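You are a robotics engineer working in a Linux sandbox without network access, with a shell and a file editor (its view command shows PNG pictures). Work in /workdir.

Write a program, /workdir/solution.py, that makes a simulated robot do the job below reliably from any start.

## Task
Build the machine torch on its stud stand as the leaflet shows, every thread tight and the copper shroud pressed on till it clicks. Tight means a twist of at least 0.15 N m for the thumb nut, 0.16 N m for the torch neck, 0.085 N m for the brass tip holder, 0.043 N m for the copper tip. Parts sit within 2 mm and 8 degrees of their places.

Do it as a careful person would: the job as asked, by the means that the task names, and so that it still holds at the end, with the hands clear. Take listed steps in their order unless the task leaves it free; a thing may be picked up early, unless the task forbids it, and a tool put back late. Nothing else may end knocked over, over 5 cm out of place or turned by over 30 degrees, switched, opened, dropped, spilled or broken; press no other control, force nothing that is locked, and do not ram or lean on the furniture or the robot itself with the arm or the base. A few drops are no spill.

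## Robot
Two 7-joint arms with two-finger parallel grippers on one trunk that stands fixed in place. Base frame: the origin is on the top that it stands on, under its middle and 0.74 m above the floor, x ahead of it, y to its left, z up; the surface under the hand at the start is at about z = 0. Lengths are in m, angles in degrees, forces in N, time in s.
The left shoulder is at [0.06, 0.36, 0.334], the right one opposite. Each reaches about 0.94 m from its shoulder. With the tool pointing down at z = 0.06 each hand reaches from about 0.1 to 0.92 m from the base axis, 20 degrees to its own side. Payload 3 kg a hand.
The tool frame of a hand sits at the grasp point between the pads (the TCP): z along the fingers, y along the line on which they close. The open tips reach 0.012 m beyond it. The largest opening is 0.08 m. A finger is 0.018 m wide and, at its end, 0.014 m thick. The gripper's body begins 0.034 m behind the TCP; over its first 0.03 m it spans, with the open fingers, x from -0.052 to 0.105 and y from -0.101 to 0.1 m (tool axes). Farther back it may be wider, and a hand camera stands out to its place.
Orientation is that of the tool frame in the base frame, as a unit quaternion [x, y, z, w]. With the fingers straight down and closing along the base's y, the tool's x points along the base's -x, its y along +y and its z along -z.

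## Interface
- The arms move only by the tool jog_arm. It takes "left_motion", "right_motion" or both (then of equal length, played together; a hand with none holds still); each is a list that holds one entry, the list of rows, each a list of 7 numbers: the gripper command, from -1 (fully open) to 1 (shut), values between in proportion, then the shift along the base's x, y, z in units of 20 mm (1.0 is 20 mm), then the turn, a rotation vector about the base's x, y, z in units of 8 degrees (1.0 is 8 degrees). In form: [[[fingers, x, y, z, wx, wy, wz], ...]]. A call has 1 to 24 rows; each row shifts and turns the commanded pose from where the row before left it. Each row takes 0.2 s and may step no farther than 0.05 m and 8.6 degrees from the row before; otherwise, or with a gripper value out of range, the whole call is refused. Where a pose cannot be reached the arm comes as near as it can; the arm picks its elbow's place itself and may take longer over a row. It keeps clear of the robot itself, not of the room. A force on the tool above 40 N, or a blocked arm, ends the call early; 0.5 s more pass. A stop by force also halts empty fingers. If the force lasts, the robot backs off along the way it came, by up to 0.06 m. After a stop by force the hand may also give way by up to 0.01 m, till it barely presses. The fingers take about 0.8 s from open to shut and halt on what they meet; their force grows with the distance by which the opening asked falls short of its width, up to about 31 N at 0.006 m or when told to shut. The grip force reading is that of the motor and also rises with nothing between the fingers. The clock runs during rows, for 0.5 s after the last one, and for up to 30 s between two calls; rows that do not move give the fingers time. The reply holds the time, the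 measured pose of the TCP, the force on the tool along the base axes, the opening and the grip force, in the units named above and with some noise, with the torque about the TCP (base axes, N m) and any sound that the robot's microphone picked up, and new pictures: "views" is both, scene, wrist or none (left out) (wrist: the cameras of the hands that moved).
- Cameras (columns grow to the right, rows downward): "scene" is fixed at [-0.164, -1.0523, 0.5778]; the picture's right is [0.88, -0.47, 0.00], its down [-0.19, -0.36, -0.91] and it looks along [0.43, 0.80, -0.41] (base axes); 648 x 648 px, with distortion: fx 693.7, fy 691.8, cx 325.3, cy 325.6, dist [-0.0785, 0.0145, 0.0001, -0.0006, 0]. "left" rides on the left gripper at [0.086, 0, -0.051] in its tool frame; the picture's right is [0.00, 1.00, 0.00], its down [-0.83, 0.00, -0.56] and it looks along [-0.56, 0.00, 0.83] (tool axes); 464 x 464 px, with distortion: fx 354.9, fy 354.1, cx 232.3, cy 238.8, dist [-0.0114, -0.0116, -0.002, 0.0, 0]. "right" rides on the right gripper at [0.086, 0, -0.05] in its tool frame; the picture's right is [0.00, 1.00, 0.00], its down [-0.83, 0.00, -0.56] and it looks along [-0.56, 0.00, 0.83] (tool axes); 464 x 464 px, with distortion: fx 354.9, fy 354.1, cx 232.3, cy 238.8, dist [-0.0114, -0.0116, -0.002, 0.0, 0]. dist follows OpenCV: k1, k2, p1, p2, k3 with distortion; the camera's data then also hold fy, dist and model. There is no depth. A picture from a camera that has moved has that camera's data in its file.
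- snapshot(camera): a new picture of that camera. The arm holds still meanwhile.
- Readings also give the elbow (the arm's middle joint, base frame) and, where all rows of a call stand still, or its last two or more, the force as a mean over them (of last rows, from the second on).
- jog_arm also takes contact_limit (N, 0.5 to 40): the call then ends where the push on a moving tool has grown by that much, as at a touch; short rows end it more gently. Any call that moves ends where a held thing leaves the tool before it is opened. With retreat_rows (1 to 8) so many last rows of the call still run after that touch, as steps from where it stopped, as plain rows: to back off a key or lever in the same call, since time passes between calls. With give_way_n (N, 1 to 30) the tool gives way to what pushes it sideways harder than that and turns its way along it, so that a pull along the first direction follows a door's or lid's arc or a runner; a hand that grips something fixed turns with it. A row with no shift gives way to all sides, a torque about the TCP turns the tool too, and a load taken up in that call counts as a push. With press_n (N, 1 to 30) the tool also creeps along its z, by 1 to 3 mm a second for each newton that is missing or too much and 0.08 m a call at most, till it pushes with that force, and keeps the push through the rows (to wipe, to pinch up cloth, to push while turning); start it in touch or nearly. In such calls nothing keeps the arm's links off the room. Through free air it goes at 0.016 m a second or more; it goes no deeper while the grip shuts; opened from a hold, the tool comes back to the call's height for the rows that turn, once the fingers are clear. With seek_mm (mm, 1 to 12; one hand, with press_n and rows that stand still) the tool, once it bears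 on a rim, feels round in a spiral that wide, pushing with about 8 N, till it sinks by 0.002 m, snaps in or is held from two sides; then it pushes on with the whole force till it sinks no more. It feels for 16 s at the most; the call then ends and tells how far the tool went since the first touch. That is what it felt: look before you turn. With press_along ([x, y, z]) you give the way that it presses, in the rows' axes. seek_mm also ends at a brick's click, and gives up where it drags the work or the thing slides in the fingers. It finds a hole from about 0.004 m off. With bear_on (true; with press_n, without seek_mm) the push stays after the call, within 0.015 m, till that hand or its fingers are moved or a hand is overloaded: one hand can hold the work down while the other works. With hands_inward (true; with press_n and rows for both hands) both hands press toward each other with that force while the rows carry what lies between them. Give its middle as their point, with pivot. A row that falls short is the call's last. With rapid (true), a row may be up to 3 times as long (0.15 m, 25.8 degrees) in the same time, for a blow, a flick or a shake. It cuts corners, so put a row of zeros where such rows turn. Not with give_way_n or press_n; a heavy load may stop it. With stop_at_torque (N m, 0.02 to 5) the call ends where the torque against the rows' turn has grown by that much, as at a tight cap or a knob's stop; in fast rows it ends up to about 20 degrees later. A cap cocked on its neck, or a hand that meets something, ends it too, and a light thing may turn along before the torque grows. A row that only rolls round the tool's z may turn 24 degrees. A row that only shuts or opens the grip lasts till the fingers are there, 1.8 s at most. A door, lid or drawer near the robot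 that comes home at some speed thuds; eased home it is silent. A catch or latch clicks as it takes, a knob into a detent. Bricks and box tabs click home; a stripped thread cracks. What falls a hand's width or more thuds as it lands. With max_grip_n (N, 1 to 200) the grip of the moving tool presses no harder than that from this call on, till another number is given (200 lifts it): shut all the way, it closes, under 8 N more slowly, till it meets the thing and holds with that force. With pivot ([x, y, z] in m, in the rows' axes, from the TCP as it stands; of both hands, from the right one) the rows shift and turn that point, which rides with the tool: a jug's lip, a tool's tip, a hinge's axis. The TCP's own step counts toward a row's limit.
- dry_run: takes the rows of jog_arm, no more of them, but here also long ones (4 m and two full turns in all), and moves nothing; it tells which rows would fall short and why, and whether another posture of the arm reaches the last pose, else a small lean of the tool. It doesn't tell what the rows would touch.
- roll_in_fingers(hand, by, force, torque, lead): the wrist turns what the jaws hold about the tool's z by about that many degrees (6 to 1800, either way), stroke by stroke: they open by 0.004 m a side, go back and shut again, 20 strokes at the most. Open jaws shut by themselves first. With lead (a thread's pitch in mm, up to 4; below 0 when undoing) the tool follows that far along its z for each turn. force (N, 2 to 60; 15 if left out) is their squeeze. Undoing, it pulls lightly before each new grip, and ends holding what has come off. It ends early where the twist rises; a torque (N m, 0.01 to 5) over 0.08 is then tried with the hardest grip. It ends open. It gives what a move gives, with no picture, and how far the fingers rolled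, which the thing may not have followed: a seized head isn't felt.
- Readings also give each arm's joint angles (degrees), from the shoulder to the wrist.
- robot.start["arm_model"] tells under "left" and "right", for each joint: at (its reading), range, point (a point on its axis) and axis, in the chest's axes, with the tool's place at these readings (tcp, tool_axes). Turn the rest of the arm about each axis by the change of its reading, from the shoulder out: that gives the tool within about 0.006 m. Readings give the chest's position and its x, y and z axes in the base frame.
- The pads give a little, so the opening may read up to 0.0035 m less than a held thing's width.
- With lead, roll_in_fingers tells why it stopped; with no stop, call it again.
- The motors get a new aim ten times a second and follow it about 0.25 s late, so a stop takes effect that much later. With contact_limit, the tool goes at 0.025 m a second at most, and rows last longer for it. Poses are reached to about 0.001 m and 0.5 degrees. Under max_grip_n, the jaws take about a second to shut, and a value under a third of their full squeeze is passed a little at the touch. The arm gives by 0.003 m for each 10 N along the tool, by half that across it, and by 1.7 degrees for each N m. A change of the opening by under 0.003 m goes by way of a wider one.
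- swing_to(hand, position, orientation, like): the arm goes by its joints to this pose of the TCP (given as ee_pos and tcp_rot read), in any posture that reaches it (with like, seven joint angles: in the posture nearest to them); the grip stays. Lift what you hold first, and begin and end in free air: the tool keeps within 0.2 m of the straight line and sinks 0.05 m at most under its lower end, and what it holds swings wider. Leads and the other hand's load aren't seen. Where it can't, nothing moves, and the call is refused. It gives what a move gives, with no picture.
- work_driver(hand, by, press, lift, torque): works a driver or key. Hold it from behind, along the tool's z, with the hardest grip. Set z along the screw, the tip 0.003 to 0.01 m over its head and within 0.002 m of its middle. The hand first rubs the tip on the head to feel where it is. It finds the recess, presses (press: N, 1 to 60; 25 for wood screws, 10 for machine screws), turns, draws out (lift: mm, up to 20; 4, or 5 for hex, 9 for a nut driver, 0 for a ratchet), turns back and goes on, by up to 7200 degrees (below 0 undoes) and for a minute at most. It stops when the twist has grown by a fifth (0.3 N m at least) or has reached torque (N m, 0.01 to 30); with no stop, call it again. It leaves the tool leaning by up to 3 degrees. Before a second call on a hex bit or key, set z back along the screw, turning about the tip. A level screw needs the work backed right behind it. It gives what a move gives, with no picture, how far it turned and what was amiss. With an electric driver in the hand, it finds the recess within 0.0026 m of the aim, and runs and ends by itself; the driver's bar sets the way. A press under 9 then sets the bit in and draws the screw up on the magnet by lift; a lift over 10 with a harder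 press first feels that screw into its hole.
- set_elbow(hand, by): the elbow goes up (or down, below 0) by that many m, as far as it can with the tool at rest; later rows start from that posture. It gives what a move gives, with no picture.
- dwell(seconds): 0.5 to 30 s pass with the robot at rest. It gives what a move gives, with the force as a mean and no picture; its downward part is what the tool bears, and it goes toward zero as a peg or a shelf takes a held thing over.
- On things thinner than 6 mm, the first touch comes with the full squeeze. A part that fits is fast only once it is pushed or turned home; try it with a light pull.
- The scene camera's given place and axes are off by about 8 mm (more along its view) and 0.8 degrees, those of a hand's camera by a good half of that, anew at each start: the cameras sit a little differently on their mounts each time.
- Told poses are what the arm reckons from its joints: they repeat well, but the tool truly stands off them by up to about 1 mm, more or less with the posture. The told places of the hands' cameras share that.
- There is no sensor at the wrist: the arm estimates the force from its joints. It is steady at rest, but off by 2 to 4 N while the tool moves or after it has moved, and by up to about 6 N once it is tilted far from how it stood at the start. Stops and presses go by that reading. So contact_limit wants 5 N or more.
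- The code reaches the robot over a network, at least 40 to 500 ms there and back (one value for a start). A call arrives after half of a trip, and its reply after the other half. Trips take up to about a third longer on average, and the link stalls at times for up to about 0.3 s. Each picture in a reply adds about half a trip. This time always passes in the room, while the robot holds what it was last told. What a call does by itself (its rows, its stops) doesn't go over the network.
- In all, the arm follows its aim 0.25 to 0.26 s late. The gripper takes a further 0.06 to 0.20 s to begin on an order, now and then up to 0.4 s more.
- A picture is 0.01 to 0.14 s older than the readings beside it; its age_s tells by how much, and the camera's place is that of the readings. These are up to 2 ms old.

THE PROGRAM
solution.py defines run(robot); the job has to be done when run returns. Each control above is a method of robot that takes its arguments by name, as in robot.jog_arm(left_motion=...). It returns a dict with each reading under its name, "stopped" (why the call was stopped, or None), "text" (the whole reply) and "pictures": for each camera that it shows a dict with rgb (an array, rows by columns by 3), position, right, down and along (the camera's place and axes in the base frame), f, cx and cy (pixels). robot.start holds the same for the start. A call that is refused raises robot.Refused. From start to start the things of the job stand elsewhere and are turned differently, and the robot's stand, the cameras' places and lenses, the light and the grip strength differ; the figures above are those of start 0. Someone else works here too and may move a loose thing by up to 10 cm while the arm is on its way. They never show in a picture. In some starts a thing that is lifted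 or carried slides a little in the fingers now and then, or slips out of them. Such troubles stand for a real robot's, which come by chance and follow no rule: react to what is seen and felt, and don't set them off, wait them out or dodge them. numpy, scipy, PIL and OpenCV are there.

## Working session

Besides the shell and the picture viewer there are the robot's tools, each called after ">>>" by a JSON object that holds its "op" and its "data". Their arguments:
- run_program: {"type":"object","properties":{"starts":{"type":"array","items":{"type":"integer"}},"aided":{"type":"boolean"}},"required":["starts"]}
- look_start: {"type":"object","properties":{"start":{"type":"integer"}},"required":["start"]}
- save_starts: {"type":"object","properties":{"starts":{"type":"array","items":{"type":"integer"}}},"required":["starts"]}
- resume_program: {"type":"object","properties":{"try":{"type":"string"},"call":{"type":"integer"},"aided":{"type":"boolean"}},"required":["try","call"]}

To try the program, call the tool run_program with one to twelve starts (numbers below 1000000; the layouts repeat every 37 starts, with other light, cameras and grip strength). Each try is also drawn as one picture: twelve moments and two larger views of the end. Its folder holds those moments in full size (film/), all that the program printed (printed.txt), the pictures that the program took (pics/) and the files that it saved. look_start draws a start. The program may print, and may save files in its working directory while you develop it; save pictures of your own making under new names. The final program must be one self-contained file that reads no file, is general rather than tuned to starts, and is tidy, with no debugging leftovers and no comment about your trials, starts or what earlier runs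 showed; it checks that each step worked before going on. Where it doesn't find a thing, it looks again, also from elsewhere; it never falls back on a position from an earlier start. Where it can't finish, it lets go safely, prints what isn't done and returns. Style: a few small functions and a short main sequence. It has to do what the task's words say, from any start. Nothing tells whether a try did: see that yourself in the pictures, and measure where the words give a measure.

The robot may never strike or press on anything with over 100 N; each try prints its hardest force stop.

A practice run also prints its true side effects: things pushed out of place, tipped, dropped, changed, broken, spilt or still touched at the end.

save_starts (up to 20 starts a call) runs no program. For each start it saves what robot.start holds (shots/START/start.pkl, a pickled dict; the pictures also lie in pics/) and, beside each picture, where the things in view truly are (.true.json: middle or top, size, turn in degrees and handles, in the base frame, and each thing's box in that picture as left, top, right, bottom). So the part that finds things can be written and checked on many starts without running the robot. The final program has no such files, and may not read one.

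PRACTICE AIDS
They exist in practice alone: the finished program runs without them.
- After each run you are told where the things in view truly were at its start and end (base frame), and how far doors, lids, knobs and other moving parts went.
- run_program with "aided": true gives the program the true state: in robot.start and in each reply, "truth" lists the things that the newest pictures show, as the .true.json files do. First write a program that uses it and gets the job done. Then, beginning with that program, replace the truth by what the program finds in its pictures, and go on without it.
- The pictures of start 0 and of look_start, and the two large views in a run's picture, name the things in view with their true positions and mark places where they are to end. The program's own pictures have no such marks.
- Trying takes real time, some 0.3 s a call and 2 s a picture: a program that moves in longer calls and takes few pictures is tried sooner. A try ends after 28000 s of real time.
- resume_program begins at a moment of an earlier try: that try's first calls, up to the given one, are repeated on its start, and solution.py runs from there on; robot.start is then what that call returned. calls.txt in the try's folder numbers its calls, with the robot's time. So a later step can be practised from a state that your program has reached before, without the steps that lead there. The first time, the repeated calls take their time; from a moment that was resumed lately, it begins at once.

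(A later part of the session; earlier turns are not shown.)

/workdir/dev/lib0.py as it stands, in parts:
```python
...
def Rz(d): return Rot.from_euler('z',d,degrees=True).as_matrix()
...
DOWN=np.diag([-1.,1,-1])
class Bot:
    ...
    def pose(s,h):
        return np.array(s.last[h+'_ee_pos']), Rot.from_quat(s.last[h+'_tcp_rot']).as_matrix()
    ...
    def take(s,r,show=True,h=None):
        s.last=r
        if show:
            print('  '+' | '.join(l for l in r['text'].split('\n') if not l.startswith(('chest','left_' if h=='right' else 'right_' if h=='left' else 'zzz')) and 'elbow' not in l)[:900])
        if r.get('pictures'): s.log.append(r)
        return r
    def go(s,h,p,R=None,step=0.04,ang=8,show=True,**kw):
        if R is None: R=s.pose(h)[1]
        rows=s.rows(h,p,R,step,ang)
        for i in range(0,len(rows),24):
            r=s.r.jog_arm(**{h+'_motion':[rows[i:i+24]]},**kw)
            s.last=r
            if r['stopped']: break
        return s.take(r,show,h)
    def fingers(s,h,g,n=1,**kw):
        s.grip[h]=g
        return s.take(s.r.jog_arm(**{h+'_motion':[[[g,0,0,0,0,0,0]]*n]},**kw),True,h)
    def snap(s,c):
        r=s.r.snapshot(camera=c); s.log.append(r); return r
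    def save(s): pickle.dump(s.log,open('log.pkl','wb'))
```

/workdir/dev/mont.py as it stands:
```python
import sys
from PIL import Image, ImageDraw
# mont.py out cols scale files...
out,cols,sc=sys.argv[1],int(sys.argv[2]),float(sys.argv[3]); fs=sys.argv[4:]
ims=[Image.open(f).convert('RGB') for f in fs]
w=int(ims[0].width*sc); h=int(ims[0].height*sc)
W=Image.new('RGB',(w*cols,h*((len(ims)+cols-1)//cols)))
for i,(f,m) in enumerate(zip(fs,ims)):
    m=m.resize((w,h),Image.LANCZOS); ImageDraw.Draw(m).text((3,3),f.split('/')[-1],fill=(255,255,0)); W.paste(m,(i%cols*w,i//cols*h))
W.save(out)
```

View /workdir/runs/004_start1/film.png

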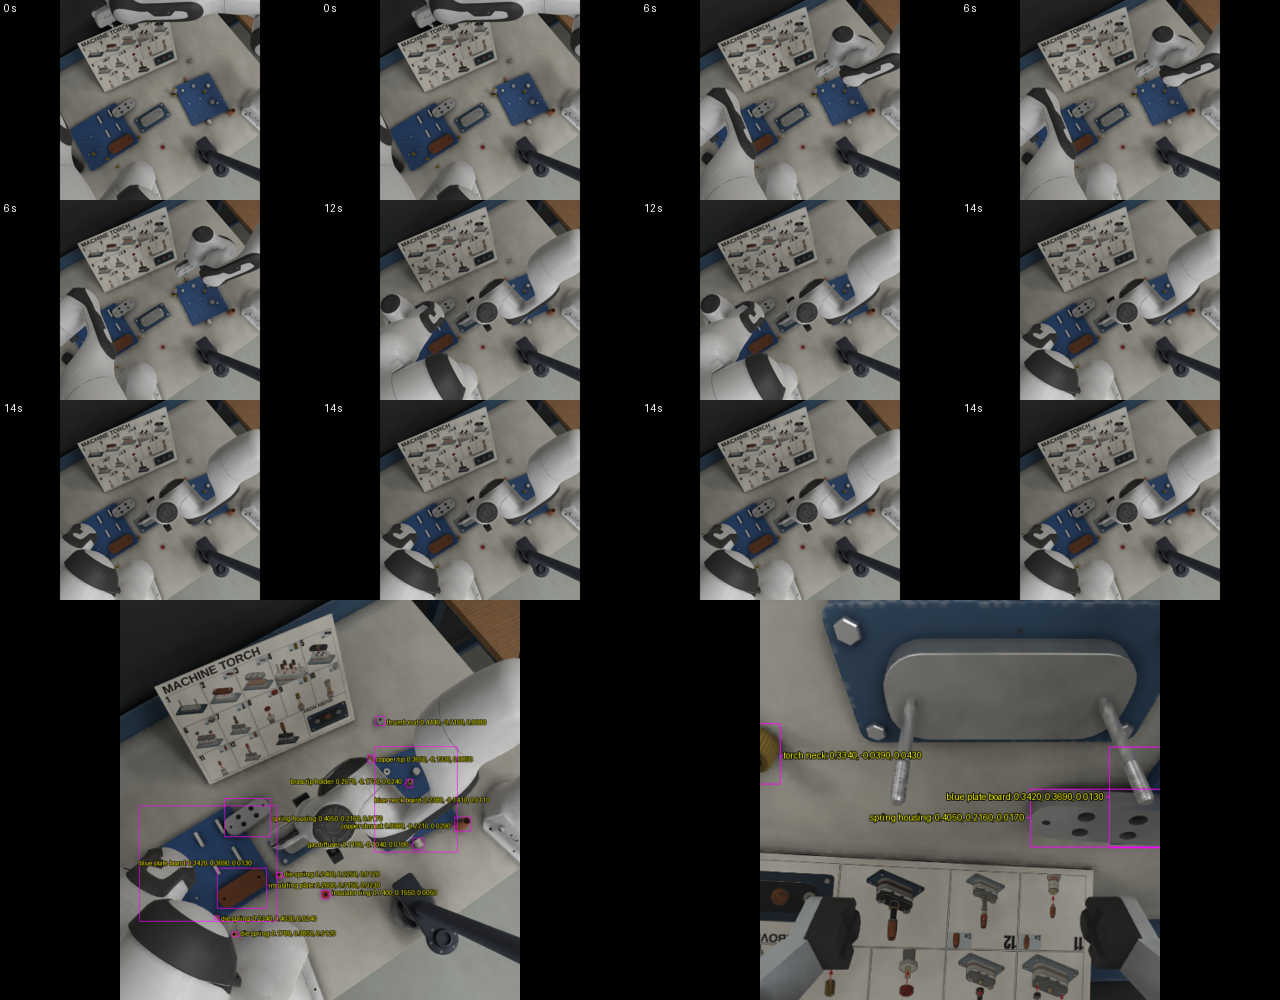

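```bash
cd /workdir; cat > dev/truth.py <<'E'
import json,pickle,os
import numpy as np
def things(s):
    seen={}
    for cam in ('scene','left','right'):
        for t in json.load(open(f'/workdir/shots/{s}/pics/000_{cam}.true.json'))['things']:
            seen[(t['name'],tuple(t['centre']))]=t
    return list(seen.values())
S=sorted(int(x) for x in os.listdir('/workdir/shots'))
E
cat > /tmp/m4.py <<'E'
import sys; sys.path.insert(0,'dev')
from truth import *
import cv2
im=np.full((900,1600,3),255,np.uint8)
P=lambda x,y:(int(800-y*1100),int(800-x*1100))
for b in (0.36,-0.36):
    for r in (0.1,0.2,0.27,0.82): cv2.circle(im,P(0.06,b),int(r*1100),(180,180,180),1)
cv2.circle(im,P(0,0),50,(0,0,0),1)
L=[]
for s in S:
    if s>36: continue
    T=things(s)
    for t in T:
        x,y,z=t['centre']
        if t['name']=='leaflet' or 'board' in t['name']:
            if t['name']=='leaflet':
                a=np.radians(t['yaw']); u=np.array([np.cos(a),np.sin(a)]); v=np.array([-u[1],u[0]])
                c=np.array([x,y])-v*0.0965
                cv2.line(im,P(*(c-u*.21)),P(*(c+u*.21)),(200,200,0),1)
            continue
        col=(0,0,255) if t['tilt']>25 else (0,0,0)
        cv2.circle(im,P(x,y),2,col,-1); cv2.putText(im,t['name'].split()[-1][:3]+str(s),P(x,y),0,0.33,col,1)
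        d=min(np.hypot(x-.06,y-.36),np.hypot(x-.06,y+.36)); D=max(np.hypot(x-.06,y-.36),np.hypot(x-.06,y+.36))
        L.append((round(d,3),round(D,3),s,t['name'],t['centre'],t['tilt']))
cv2.imwrite('/tmp/a.png',im)
for l in sorted(L)[:25]: print(l)
print()
for l in sorted(L,key=lambda l:-l[1]):
    if l[0]<0.3 and l[1]>0.82: print(l)
E
python3 /tmp/m4.py
```

```text
(np.float64(0.108), np.float64(0.716), 0, 'thumb nut', [0.167, -0.348, 0.008], 0)
(np.float64(0.115), np.float64(0.757), 9, 'torch neck', [0.171, -0.389, 0.043], 0)
(np.float64(0.12), np.float64(0.73), 10, 'copper tip', [0.18, -0.36, 0.015], 0)
(np.float64(0.121), np.float64(0.644), 27, 'die spring', [0.149, 0.278, 0.012], 0)
(np.float64(0.121), np.float64(0.754), 1, 'die spring', [0.178, 0.385, 0.012], 0)
(np.float64(0.122), np.float64(0.694), 2, 'copper shroud', [0.177, -0.324, 0.029], 0)
(np.float64(0.125), np.float64(0.718), 4, 'thumb nut', [0.184, -0.347, 0.008], 0)
(np.float64(0.132), np.float64(0.621), 25, 'brass tip holder', [0.141, -0.256, 0.012], 0)
(np.float64(0.134), np.float64(0.598), 20, 'die spring', [0.112, 0.236, 0.012], 0)
(np.float64(0.134), np.float64(0.685), 13, 'torch neck', [0.186, -0.313, 0.043], 0)
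(np.float64(0.138), np.float64(0.719), 23, 'die spring', [0.197, 0.346, 0.012], 0)
(np.float64(0.14), np.float64(0.65), 26, 'torch neck', [0.175, -0.28, 0.014], 91)
(np.float64(0.14), np.float64(0.772), 27, 'die spring', [0.194, 0.4, 0.012], 0)
(np.float64(0.141), np.float64(0.684), 10, 'copper shroud', [0.192, -0.311, 0.029], 0)
(np.float64(0.144), np.float64(0.582), 1, 'copper shroud', [0.098, -0.221, 0.029], 0)
(np.float64(0.146), np.float64(0.671), 21, 'die spring', [0.192, 0.298, 0.012], 0)
(np.float64(0.147), np.float64(0.644), 7, 'die spring', [0.178, 0.273, 0.012], 0)
(np.float64(0.147), np.float64(0.689), 29, 'gas diffuser', [0.2, -0.315, 0.01], 0)
(np.float64(0.148), np.float64(0.645), 30, 'thumb nut', [0.181, -0.274, 0.008], 0)
(np.float64(0.148), np.float64(0.696), 7, 'thumb nut', [0.203, -0.321, 0.008], 0)
(np.float64(0.15), np.float64(0.587), 20, 'brass tip holder', [0.124, -0.224, 0.024], 0)
(np.float64(0.151), np.float64(0.763), 33, 'die spring', [0.208, 0.389, 0.012], 0)
(np.float64(0.152), np.float64(0.634), 7, 'thumb nut', [0.177, -0.263, 0.008], 0)
(np.float64(0.158), np.float64(0.786), 35, 'copper shroud', [0.209, -0.412, 0.041], 0)
(np.float64(0.159), np.float64(0.751), 25, 'gas diffuser', [0.218, -0.374, 0.022], 0)

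(np.float64(0.294), np.float64(0.949), 17, 'neck plate', [0.271, 0.565, 0.019], 0)
(np.float64(0.248), np.float64(0.926), 23, 'neck plate', [0.216, 0.553, 0.026], 7)
(np.float64(0.23), np.float64(0.922), 15, 'insulator ring', [0.184, -0.554, 0.005], 0)
(np.float64(0.241), np.float64(0.907), 20, 'spring housing', [0.23, 0.531, 0.008], 0)
(np.float64(0.242), np.float64(0.877), 35, 'torch neck', [0.262, -0.493, 0.014], 91)
(np.float64(0.195), np.float64(0.875), 15, 'brass tip holder', [0.191, -0.505, 0.012], 0)
(np.float64(0.225), np.float64(0.872), 4, 'thumb nut', [0.241, -0.493, 0.008], 0)
(np.float64(0.263), np.float64(0.867), 0, 'brass tip holder', [0.297, -0.474, 0.024], 0)
(np.float64(0.24), np.float64(0.859), 16, 'thumb nut', [0.272, -0.472, 0.008], 0)
(np.float64(0.193), np.float64(0.858), 18, 'die spring', [0.207, 0.485, 0.012], 0)
(np.float64(0.294), np.float64(0.855), 32, 'torch neck', [0.341, -0.448, 0.043], 0)
(np.float64(0.273), np.float64(0.854), 10, 'torch neck', [0.316, -0.455, 0.014], 91)
(np.float64(0.238), np.float64(0.848), 10, 'brass tip holder', [0.276, -0.46, 0.012], 0)
(np.float64(0.246), np.float64(0.84), 1, 'die spring', [0.29, 0.448, 0.024], 0)
(np.float64(0.262), np.float64(0.838), 6, 'thumb nut', [0.31, -0.44, 0.008], 0)
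(np.float64(0.264), np.float64(0.836), 2, 'thumb nut', [0.313, -0.437, 0.02], 0)
(np.float64(0.278), np.float64(0.831), 36, 'die spring', [0.33, 0.426, 0.012], 0)
(np.float64(0.206), np.float64(0.823), 24, 'die spring', [0.249, 0.441, 0.012], 0)
(np.float64(0.221), np.float64(0.822), 7, 'die spring', [0.267, 0.436, 0.012], 0)
```

View /tmp/a.png

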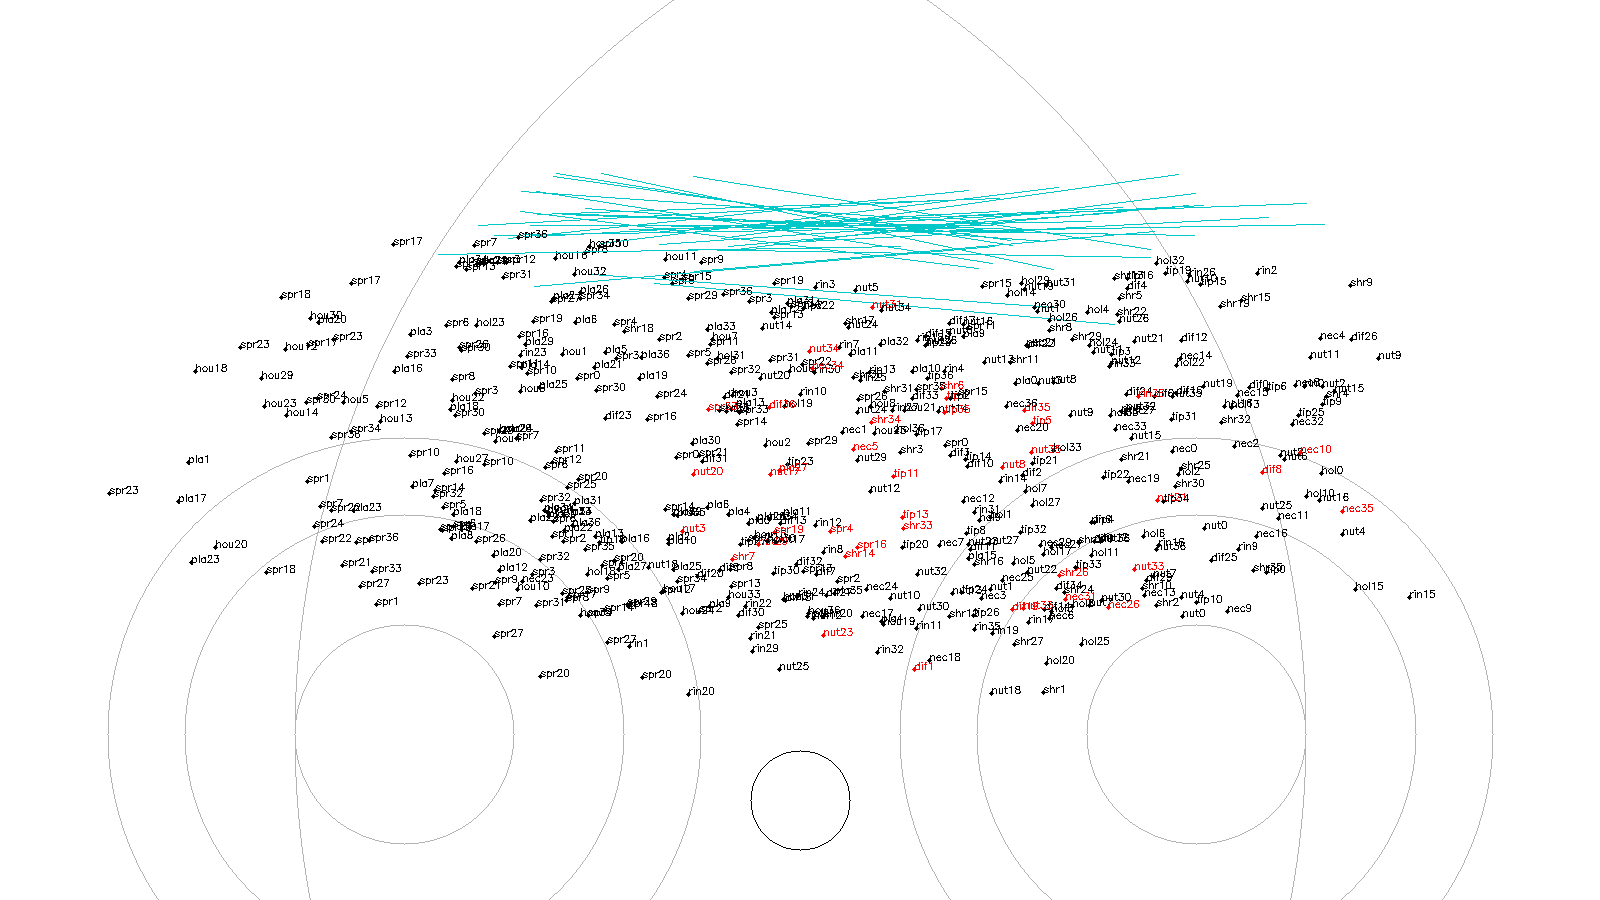

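```bash
cd /workdir; cat >> dev/lib0.py <<'E'
def rotm(axis,deg):
    x,y,z=axis; a=math.radians(deg); c,s=math.cos(a),math.sin(a); C=1-c
    return np.array([[c+x*x*C,x*y*C-z*s,x*z*C+y*s],[y*x*C+z*s,c+y*y*C,y*z*C-x*s],[z*x*C-y*s,z*y*C+x*s,c+z*z*C]])
class Kin:
    def __init__(s,start,h):
        m=start['arm_model'][h]; c=np.array(start['chest position'])
        s.at=np.array(m['at']); s.rng=np.array(m['range']); s.pt=np.array(m['point'])+c
        s.ax=np.array(m['axis']); s.ax/=np.linalg.norm(s.ax,axis=1)[:,None]
        s.tcp=np.array(m['tcp'])+c; s.R=np.array(m['tool_axes']).T
    def fk(s,q):
        R=np.eye(3); t=np.zeros(3); P=[];A=[]
        for i in range(7):
            P.append(R@s.pt[i]+t); A.append(R@s.ax[i])
            Q=rotm(s.ax[i],q[i]-s.at[i]); t=t+R@(s.pt[i]-Q@s.pt[i]); R=R@Q
        return R@s.tcp+t,R@s.R,np.array(P),np.array(A)
    def ik(s,p,R,q):
        q=np.array(q,float)
        for it in range(60):
            p0,R0,P,A=s.fk(q)
            e=np.r_[p-p0,0.3*Rot.from_matrix(R@R0.T).as_rotvec()]
            if np.linalg.norm(e)<2e-4: return q
            J=np.vstack([np.cross(A,p0-P).T,0.3*A.T])
            dq=np.degrees(J.T@np.linalg.solve(J@J.T+1e-4*np.eye(6),e))
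            q=np.clip(q+dq*min(1,25/np.abs(dq).max()),s.rng[:,0]+3,s.rng[:,1]-3)
CAMP=np.array([0.0863,0,-0.0502]); CAMR=np.array([[0,1,0],[-0.8267,0,-0.5626],[-0.5626,0,0.8267]]).T
def look_pose(target,dirn,dist,up):
    a=np.array(dirn,float); a/=np.linalg.norm(a); d=-np.array(up,float); d-=a*(d@a); d/=np.linalg.norm(d)
    Rc=np.column_stack([np.cross(d,a),d,a]); R=Rc@CAMR.T
    return np.array(target)-a*dist-R@CAMP,R
def swing(b,h,p,R,like=None):
    kw={} if like is None else {'like':[float(x) for x in like]}
    try: r=b.r.swing_to(hand=h,position=[float(x) for x in p],orientation=[float(x) for x in Rot.from_matrix(R).as_quat()],**kw)
    except b.r.Refused as e:
        print('REFUSED',e); return None
    return b.take(r,True,h)
E
cat > dev/e2.py <<'E'
def run(robot):
    b=Bot(robot)
    # left hand horizontal, pointing to -y, its camera up; right camera looks at it
    b.go('right',[0.45,-0.35,0.45],DOWN)
    P=np.array([0.40,0.10,0.40])
    RL=np.column_stack([[0,0,1],[-1,0,0],[0,-1,0]])
    swing(b,'left',P,RL)
    b.snap('scene')
    for d,dist,up,t in (([0,1,-0.05],0.30,[0,0,1],P),([0,1,-0.05],0.16,[0,0,1],P),([0.0,0.3,-1],0.22,[0,1,0],P)):
        p,R=look_pose(t,d,dist,up)
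        if swing(b,'right',p,R): b.snap('right')
    b.go('right',b.pose('right')[0]+[0,-0.2,0.05])
    for k,RL2 in enumerate((RL@Rz(90),)):
        b.go('left',P,RL2)
        for d,dist,up,t in (([0.0,0.05,-1],0.25,[0,1,0],P+[0,0.05,0]),([0.0,0.05,-1],0.2,[0,1,0],P+[0,0.02,0])):
            p,R=look_pose(t,d,dist,up)
            if swing(b,'right',p,R): b.snap('right')
    b.snap('scene')
    b.go('right',b.pose('right')[0]+[0,-0.2,0.05])
    b.fingers('left',1,5); b.snap('left')
    p,R=look_pose(P,[0,1,-0.05],0.13,[0,0,1])
    if swing(b,'right',p,R): b.snap('right')
    b.fingers('left',0.5,5); b.snap('left'); b.snap('right')
    b.save()
E
cat dev/lib0.py dev/e2.py > solution.py
```

```text
(no output)
```

>>> {"op": "run_program", "data": {"starts": [1]}}

```text
start 1: the program ran to its end; ended at 30 s after 21 calls; force stops 0; side effects: none; picture: runs/005_start1/film.png
truly, at the start (base frame, m): insulating plate middle [0.26, 0.315, 0.023], turned -90.0 degrees; spring housing middle [0.405, 0.216, 0.017], turned 95.0 degrees; die spring middle [0.178, 0.385, 0.012], turned -13.0 degrees; die spring middle [0.29, 0.448, 0.024], turned 131.0 degrees; die spring middle [0.24, 0.225, 0.012], turned -36.0 degrees; die spring middle [0.234, 0.403, 0.024], turned -129.0 degrees; neck plate middle [0.307, 0.556, 0.019], turned -162.0 degrees; insulator ring middle [0.14, 0.155, 0.005], turned 168.0 degrees; gas diffuser middle [0.119, -0.104, 0.01], turned 84.0 degrees; thumb nut middle [0.444, -0.216, 0.008], turned -176.0 degrees; thumb nut middle [0.191, -0.173, 0.02], turned 116.0 degrees; torch neck middle [0.334, -0.039, 0.043], turned 6.0 degrees; brass tip holder middle [0.257, -0.173, 0.024], turned -139.0 degrees; copper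 tip middle [0.365, -0.133, 0.005], turned -102.0 degrees; copper shroud middle [0.098, -0.221, 0.029], turned 8.0 degrees; leaflet middle [0.605, 0.034, 0.133], turned -97.0 degrees
truly, at the end (base frame, m): insulating plate middle [0.26, 0.315, 0.023], turned -90.0 degrees; spring housing middle [0.405, 0.216, 0.017], turned 95.0 degrees; die spring middle [0.178, 0.385, 0.012], turned -13.0 degrees; die spring middle [0.29, 0.448, 0.024], turned 131.0 degrees; die spring middle [0.24, 0.225, 0.012], turned -36.0 degrees; die spring middle [0.234, 0.403, 0.024], turned -129.0 degrees; insulator ring middle [0.14, 0.155, 0.005], turned 168.0 degrees; gas diffuser middle [0.119, -0.104, 0.01], turned 84.0 degrees; thumb nut middle [0.444, -0.216, 0.008], turned -176.0 degrees; thumb nut middle [0.191, -0.173, 0.02], turned 116.0 degrees; torch neck middle [0.334, -0.039, 0.043], turned 6.0 degrees; brass tip holder middle [0.257, -0.173, 0.024], turned -139.0 degrees; copper tip middle [0.365, -0.133, 0.005], turned -102.0 degrees; copper shroud middle [0.098, -0.221, 0.029], turned 8.0 degrees; leaflet middle [0.605, 0.034, 0.133], turned -97.0 degrees
ime_s: 13.4 | right_ee_pos: [0.3996, -0.1785, 0.5619] | right_tcp_rot: [0.637, 0.639, 0.305, -0.305] | right_wrist_force: [2.1, 0.9, -0.6] | right_moment: [-0.01, 0.42, 0.0] | right_finger_gap: 0.08 | right_grasp_force: 0.1 | right_joint angles: [-23.6, -41.6, 17.2, 130.8, 61.8, 98.1, 82.7] | right joints allow a turn about the tool's z of: [40.0, -360.0]
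  time_s: 16.6 | left_ee_pos: [0.4003, 0.1002, 0.3998] | left_tcp_rot: [0.002, 0.707, -0.707, 0.0] | left_wrist_force: [-2.6, -0.9, -2.9] | left_moment: [-0.74, 0.48, -0.23] | left_finger_gap: 0.08 | left_grasp_force: 0.1 | left_joint angles: [45.9, -29.8, -31.8, 156.9, 90.5, 67.0, -43.6] | left joints allow a turn about the tool's z of: [160.0, -160.0]
  time_s: 18.6 | right_ee_pos: [0.3992, 0.0993, 0.5582] | right_tcp_rot: [0.673, 0.669, 0.224, -0.223] | right_wrist_force: [1.2, -1.5, 0.8] | right_moment: [0.06, 0.24, -0.16] | right_finger_gap: 0.08 | right_grasp_force: 0.0 | right_joint angles: [-28.8, -31.8, 56.8, 108.0, 60.5, 76.4, 110.3]
  time_s: 20.7 | right_ee_pos: [0.3998, 0.072, 0.5076] | right_tcp_rot: [0.669, 0.671, 0.226, -0.224] | right_wrist_force: [0.3, 0.5, 0.2] | right_moment: [-0.06, 0.09, -0.21] | right_finger_gap: 0.08 | right_grasp_force: 0.0 | right_joint angles: [-48.1, -58.6, 56.6, 116.5, 84.0, 97.7, 97.4]
  time_s: 23.5 | right_ee_pos: [0.4, -0.1291, 0.5575] | right_tcp_rot: [0.67, 0.671, 0.226, -0.224] | right_wrist_force: [0.3, 0.7, 0.8] | right_moment: [-0.01, 0.13, -0.14] | right_finger_gap: 0.08 | right_grasp_force: 0.1 | right_joint angles: [-49.3, -53.0, 36.3, 122.9, 66.7, 110.9, 82.4] | right joints allow a turn about the tool's z of: [40.0, -310.0]
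  time_s: 26.0 | left_ee_pos: [0.4003, 0.1, 0.3997] | left_tcp_rot: [-0.001, -0.707, 0.707, 0.001] | left_wrist_force: [-2.3, -0.2, -2.4] | left_mean force: [-2.29, -0.11, -2.4] | left_moment: [-0.57, 0.51, -0.2] | left_finger_gap: 0.0 | left_grasp_force: 25.5 | left_joint angles: [46.0, -29.8, -31.8, 156.9, 90.5, 67.0, -43.4] | left joints allow a turn about the tool's z of: [160.0, -160.0]
REFUSED it found no way there; nothing moved
  time_s: 28.8 | left_ee_pos: [0.4003, 0.1, 0.3997] | left_tcp_rot: [-0.001, -0.707, 0.707, 0.001] | left_wrist_force: [-2.1, -0.3, -2.5] | left_mean force: [-2.18, -0.16, -2.42] | left_moment: [-0.55, 0.52, -0.19] | left_finger_gap: 0.02 | left_grasp_force: 0.1 | left_joint angles: [46.0, -29.8, -31.8, 156.9, 90.5, 67.0, -43.4] | left joints allow a turn about the tool's z of: [160.0, -160.0]
```

```bash
cd /workdir/runs/005_start1; grep -n REFUSED printed.txt; ls pics/*.png; python3 /workdir/dev/mont.py /tmp/a.png 3 1.3 $(ls pics/*.png | grep -v 000_ )
```

```text
3:REFUSED it found no way there; nothing moved
4:REFUSED it found no way there; nothing moved
12:REFUSED it found no way there; nothing moved
pics/000_left.png
pics/000_right.png
pics/000_scene.png
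pics/004_scene.png
pics/008_right.png
pics/014_right.png
pics/016_right.png
pics/017_scene.png
pics/020_left.png
pics/024_left.png
pics/025_right.png
```

View /tmp/a.png

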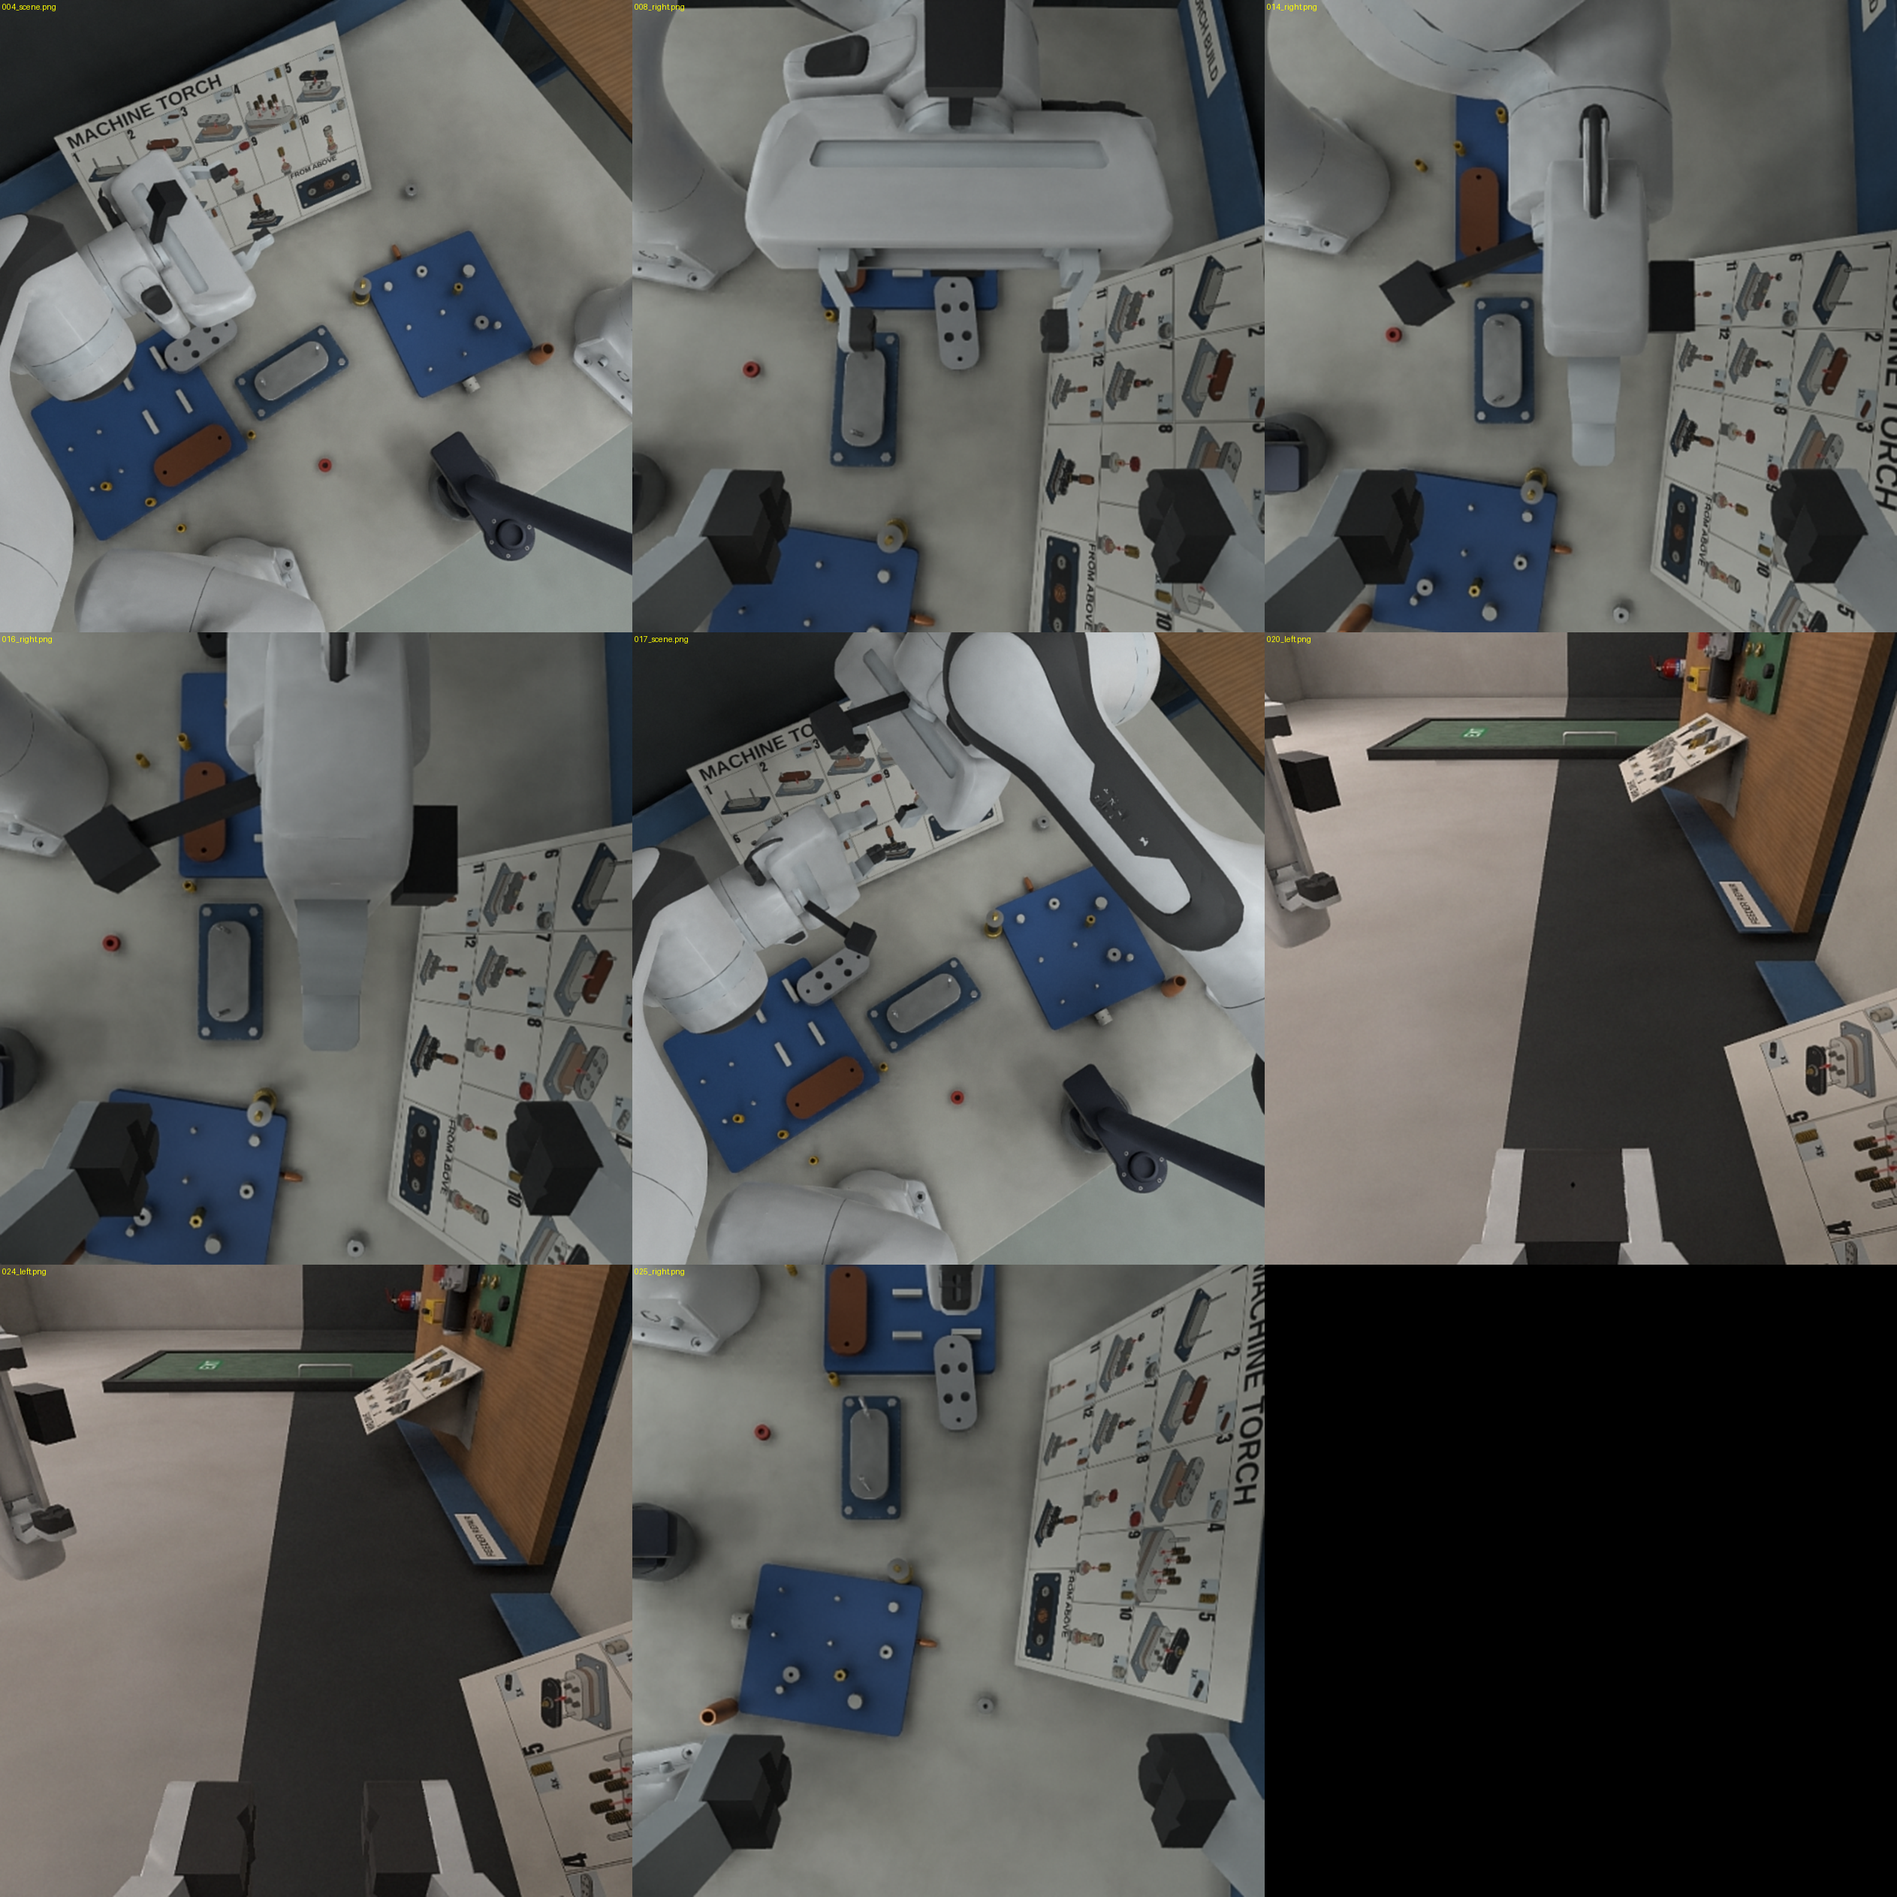

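```bash
cd /workdir/runs; python3 -c "
from PIL import Image
import numpy as np
def c(f,b,s=4,g=0.55):
    m=Image.open(f).convert('RGB').crop(b); m=m.resize((m.width*s,m.height*s),Image.BICUBIC)
    return Image.fromarray((255*(np.array(m)/255.)**g).astype('uint8'))
W=Image.new('RGB',(1500,1100))
W.paste(c('004_start1/pics/009_left.png',(0,364,100,464),5),(0,0))
W.paste(c('004_start1/pics/005_right.png',(30,335,130,435),5),(500,0))
W.paste(c('005_start1/pics/008_right.png',(120,170,220,270),5),(1000,0))
W.paste(c('005_start1/pics/024_left.png',(100,364,350,464),4),(0,500))
W.paste(c('005_start1/pics/024_left.png',(0,130,100,240),5),(1000,500))
W.save('/tmp/a.png')"
```

```text
(no output)
```

View /tmp/a.png

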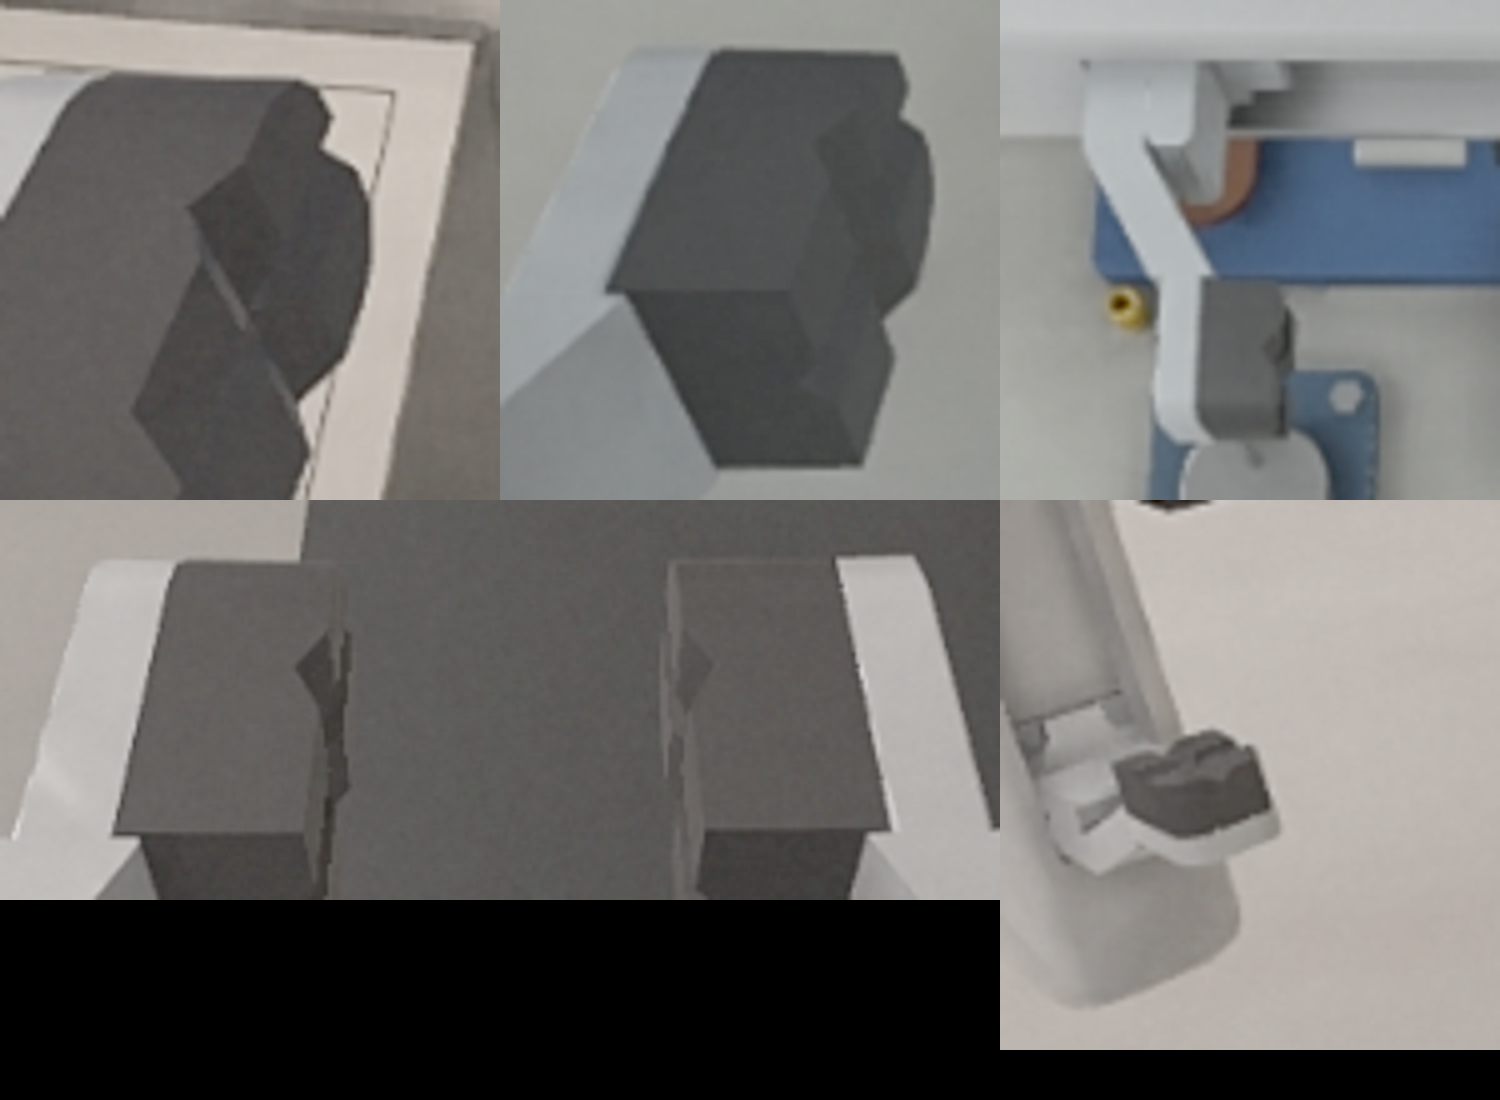

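```bash
cd /workdir; cat > /tmp/k.py <<'E'
exec(open('dev/lib0.py').read())
np.set_printoptions(precision=4,suppress=True,linewidth=200)
st=pickle.load(open('shots/1/start.pkl','rb'))
L=pickle.load(open('runs/004_start1/log.pkl','rb'))
for h in ('left','right'):
    K=Kin(st,h); q=np.array(st[h+'_joint angles'])
    for r in L:
        q1=np.array(r[h+'_joint angles'])
        if abs(q1-q).max()<1: continue
        p0,R0=K.fk(q)[:2]; p1,R1=K.fk(q1)[:2]
        qq=q.copy()
        for t in np.linspace(0,1,15)[1:]:
            qq=K.ik(p0+(p1-p0)*t,Rot.from_rotvec(t*Rot.from_matrix(R1@R0.T).as_rotvec()).as_matrix()@R0,qq)
        c=r['pictures'].get(h)
        print(h,q1,qq.round(1),(p1-r[h+'_ee_pos'])*1000)
        if c:
            Rc=np.column_stack([c['right'],c['down'],c['along']])
            print('    ',R1.T@(c['position']-np.array(r[h+'_ee_pos'])),Rot.from_matrix(R1.T@Rc@CAMR.T).as_rotvec(degrees=True),c['age_s'])
        q=q1
print(L[1]['pictures']['right']['right'].tolist(), L[1]['right_tcp_rot'])
E
python3 /tmp/k.py
```

```text
left [-12.9 -35.6   6.2 157.2   4.1  58.2  -9.9] [-13.2 -35.6   6.5 157.2   4.3  58.2 -10.1] [ 0.3532 -0.0874  0.3619]
     [ 0.0859 -0.0004 -0.0499] [-0.0449  0.0551  0.0142] 0.051
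left [-10.1  -7.6  13.3 166.9   4.7  20.7  -1.3] [-10.8  -7.6  14.1 166.9   5.   20.7  -1.5] [-0.0725 -0.3232  0.3343]
     [ 0.0861 -0.0007 -0.0501] [ 0.0037 -0.002  -0.0694] 0.025
left [-22.7  -5.1  -3.4 169.9  -0.5  15.2 -25.7] [-23.1  -5.1  -2.9 169.9  -0.3  15.2 -25.8] [ 0.6979 -0.1346  0.1322]
     [ 0.0856 -0.0004 -0.0498] [-0.0032  0.0386 -0.0093] 0.047
right [ 25.2 -28.3   0.  152.    0.   56.3  25.1] [ 25.9 -28.3  -0.7 152.   -0.4  56.3  25.4] [-0.2174  0.1902  0.2126]
     [ 0.086   0.0002 -0.0503] [-0.0713 -0.014   0.0746] 0.039
right [ 28.5  -9.9   7.1 162.2   2.5  27.8  33.3] [ 29.2  -9.9   6.3 162.2   2.2  27.8  33.5] [ 0.2162 -0.0734 -0.1012]
     [ 0.0858 -0.0003 -0.0503] [-0.023  -0.0229 -0.0391] 0.043
right [ 41.5  17.7  16.8 129.6  -9.3  33.6  65.3] [ 41.9  17.7  16.4 129.6  -9.1  33.6  65.2] [-0.1134  0.5435  0.5956]
     [ 0.0861 -0.0001 -0.0503] [0.0725 0.0169 0.0099] 0.03
right [ 58.4  13.4   5.2 136.5 -44.4  27.8 102.6] [ 58.3  13.4   5.3 136.5 -44.5  27.8 102.6] [0.213  0.6357 0.2605]
     [ 0.0858  0.0001 -0.0499] [ 0.0541 -0.0281  0.0052] 0.03
[-0.0005, 1.0, 0.0012] [0.0, 1.0, 0.0, 0.0]
```

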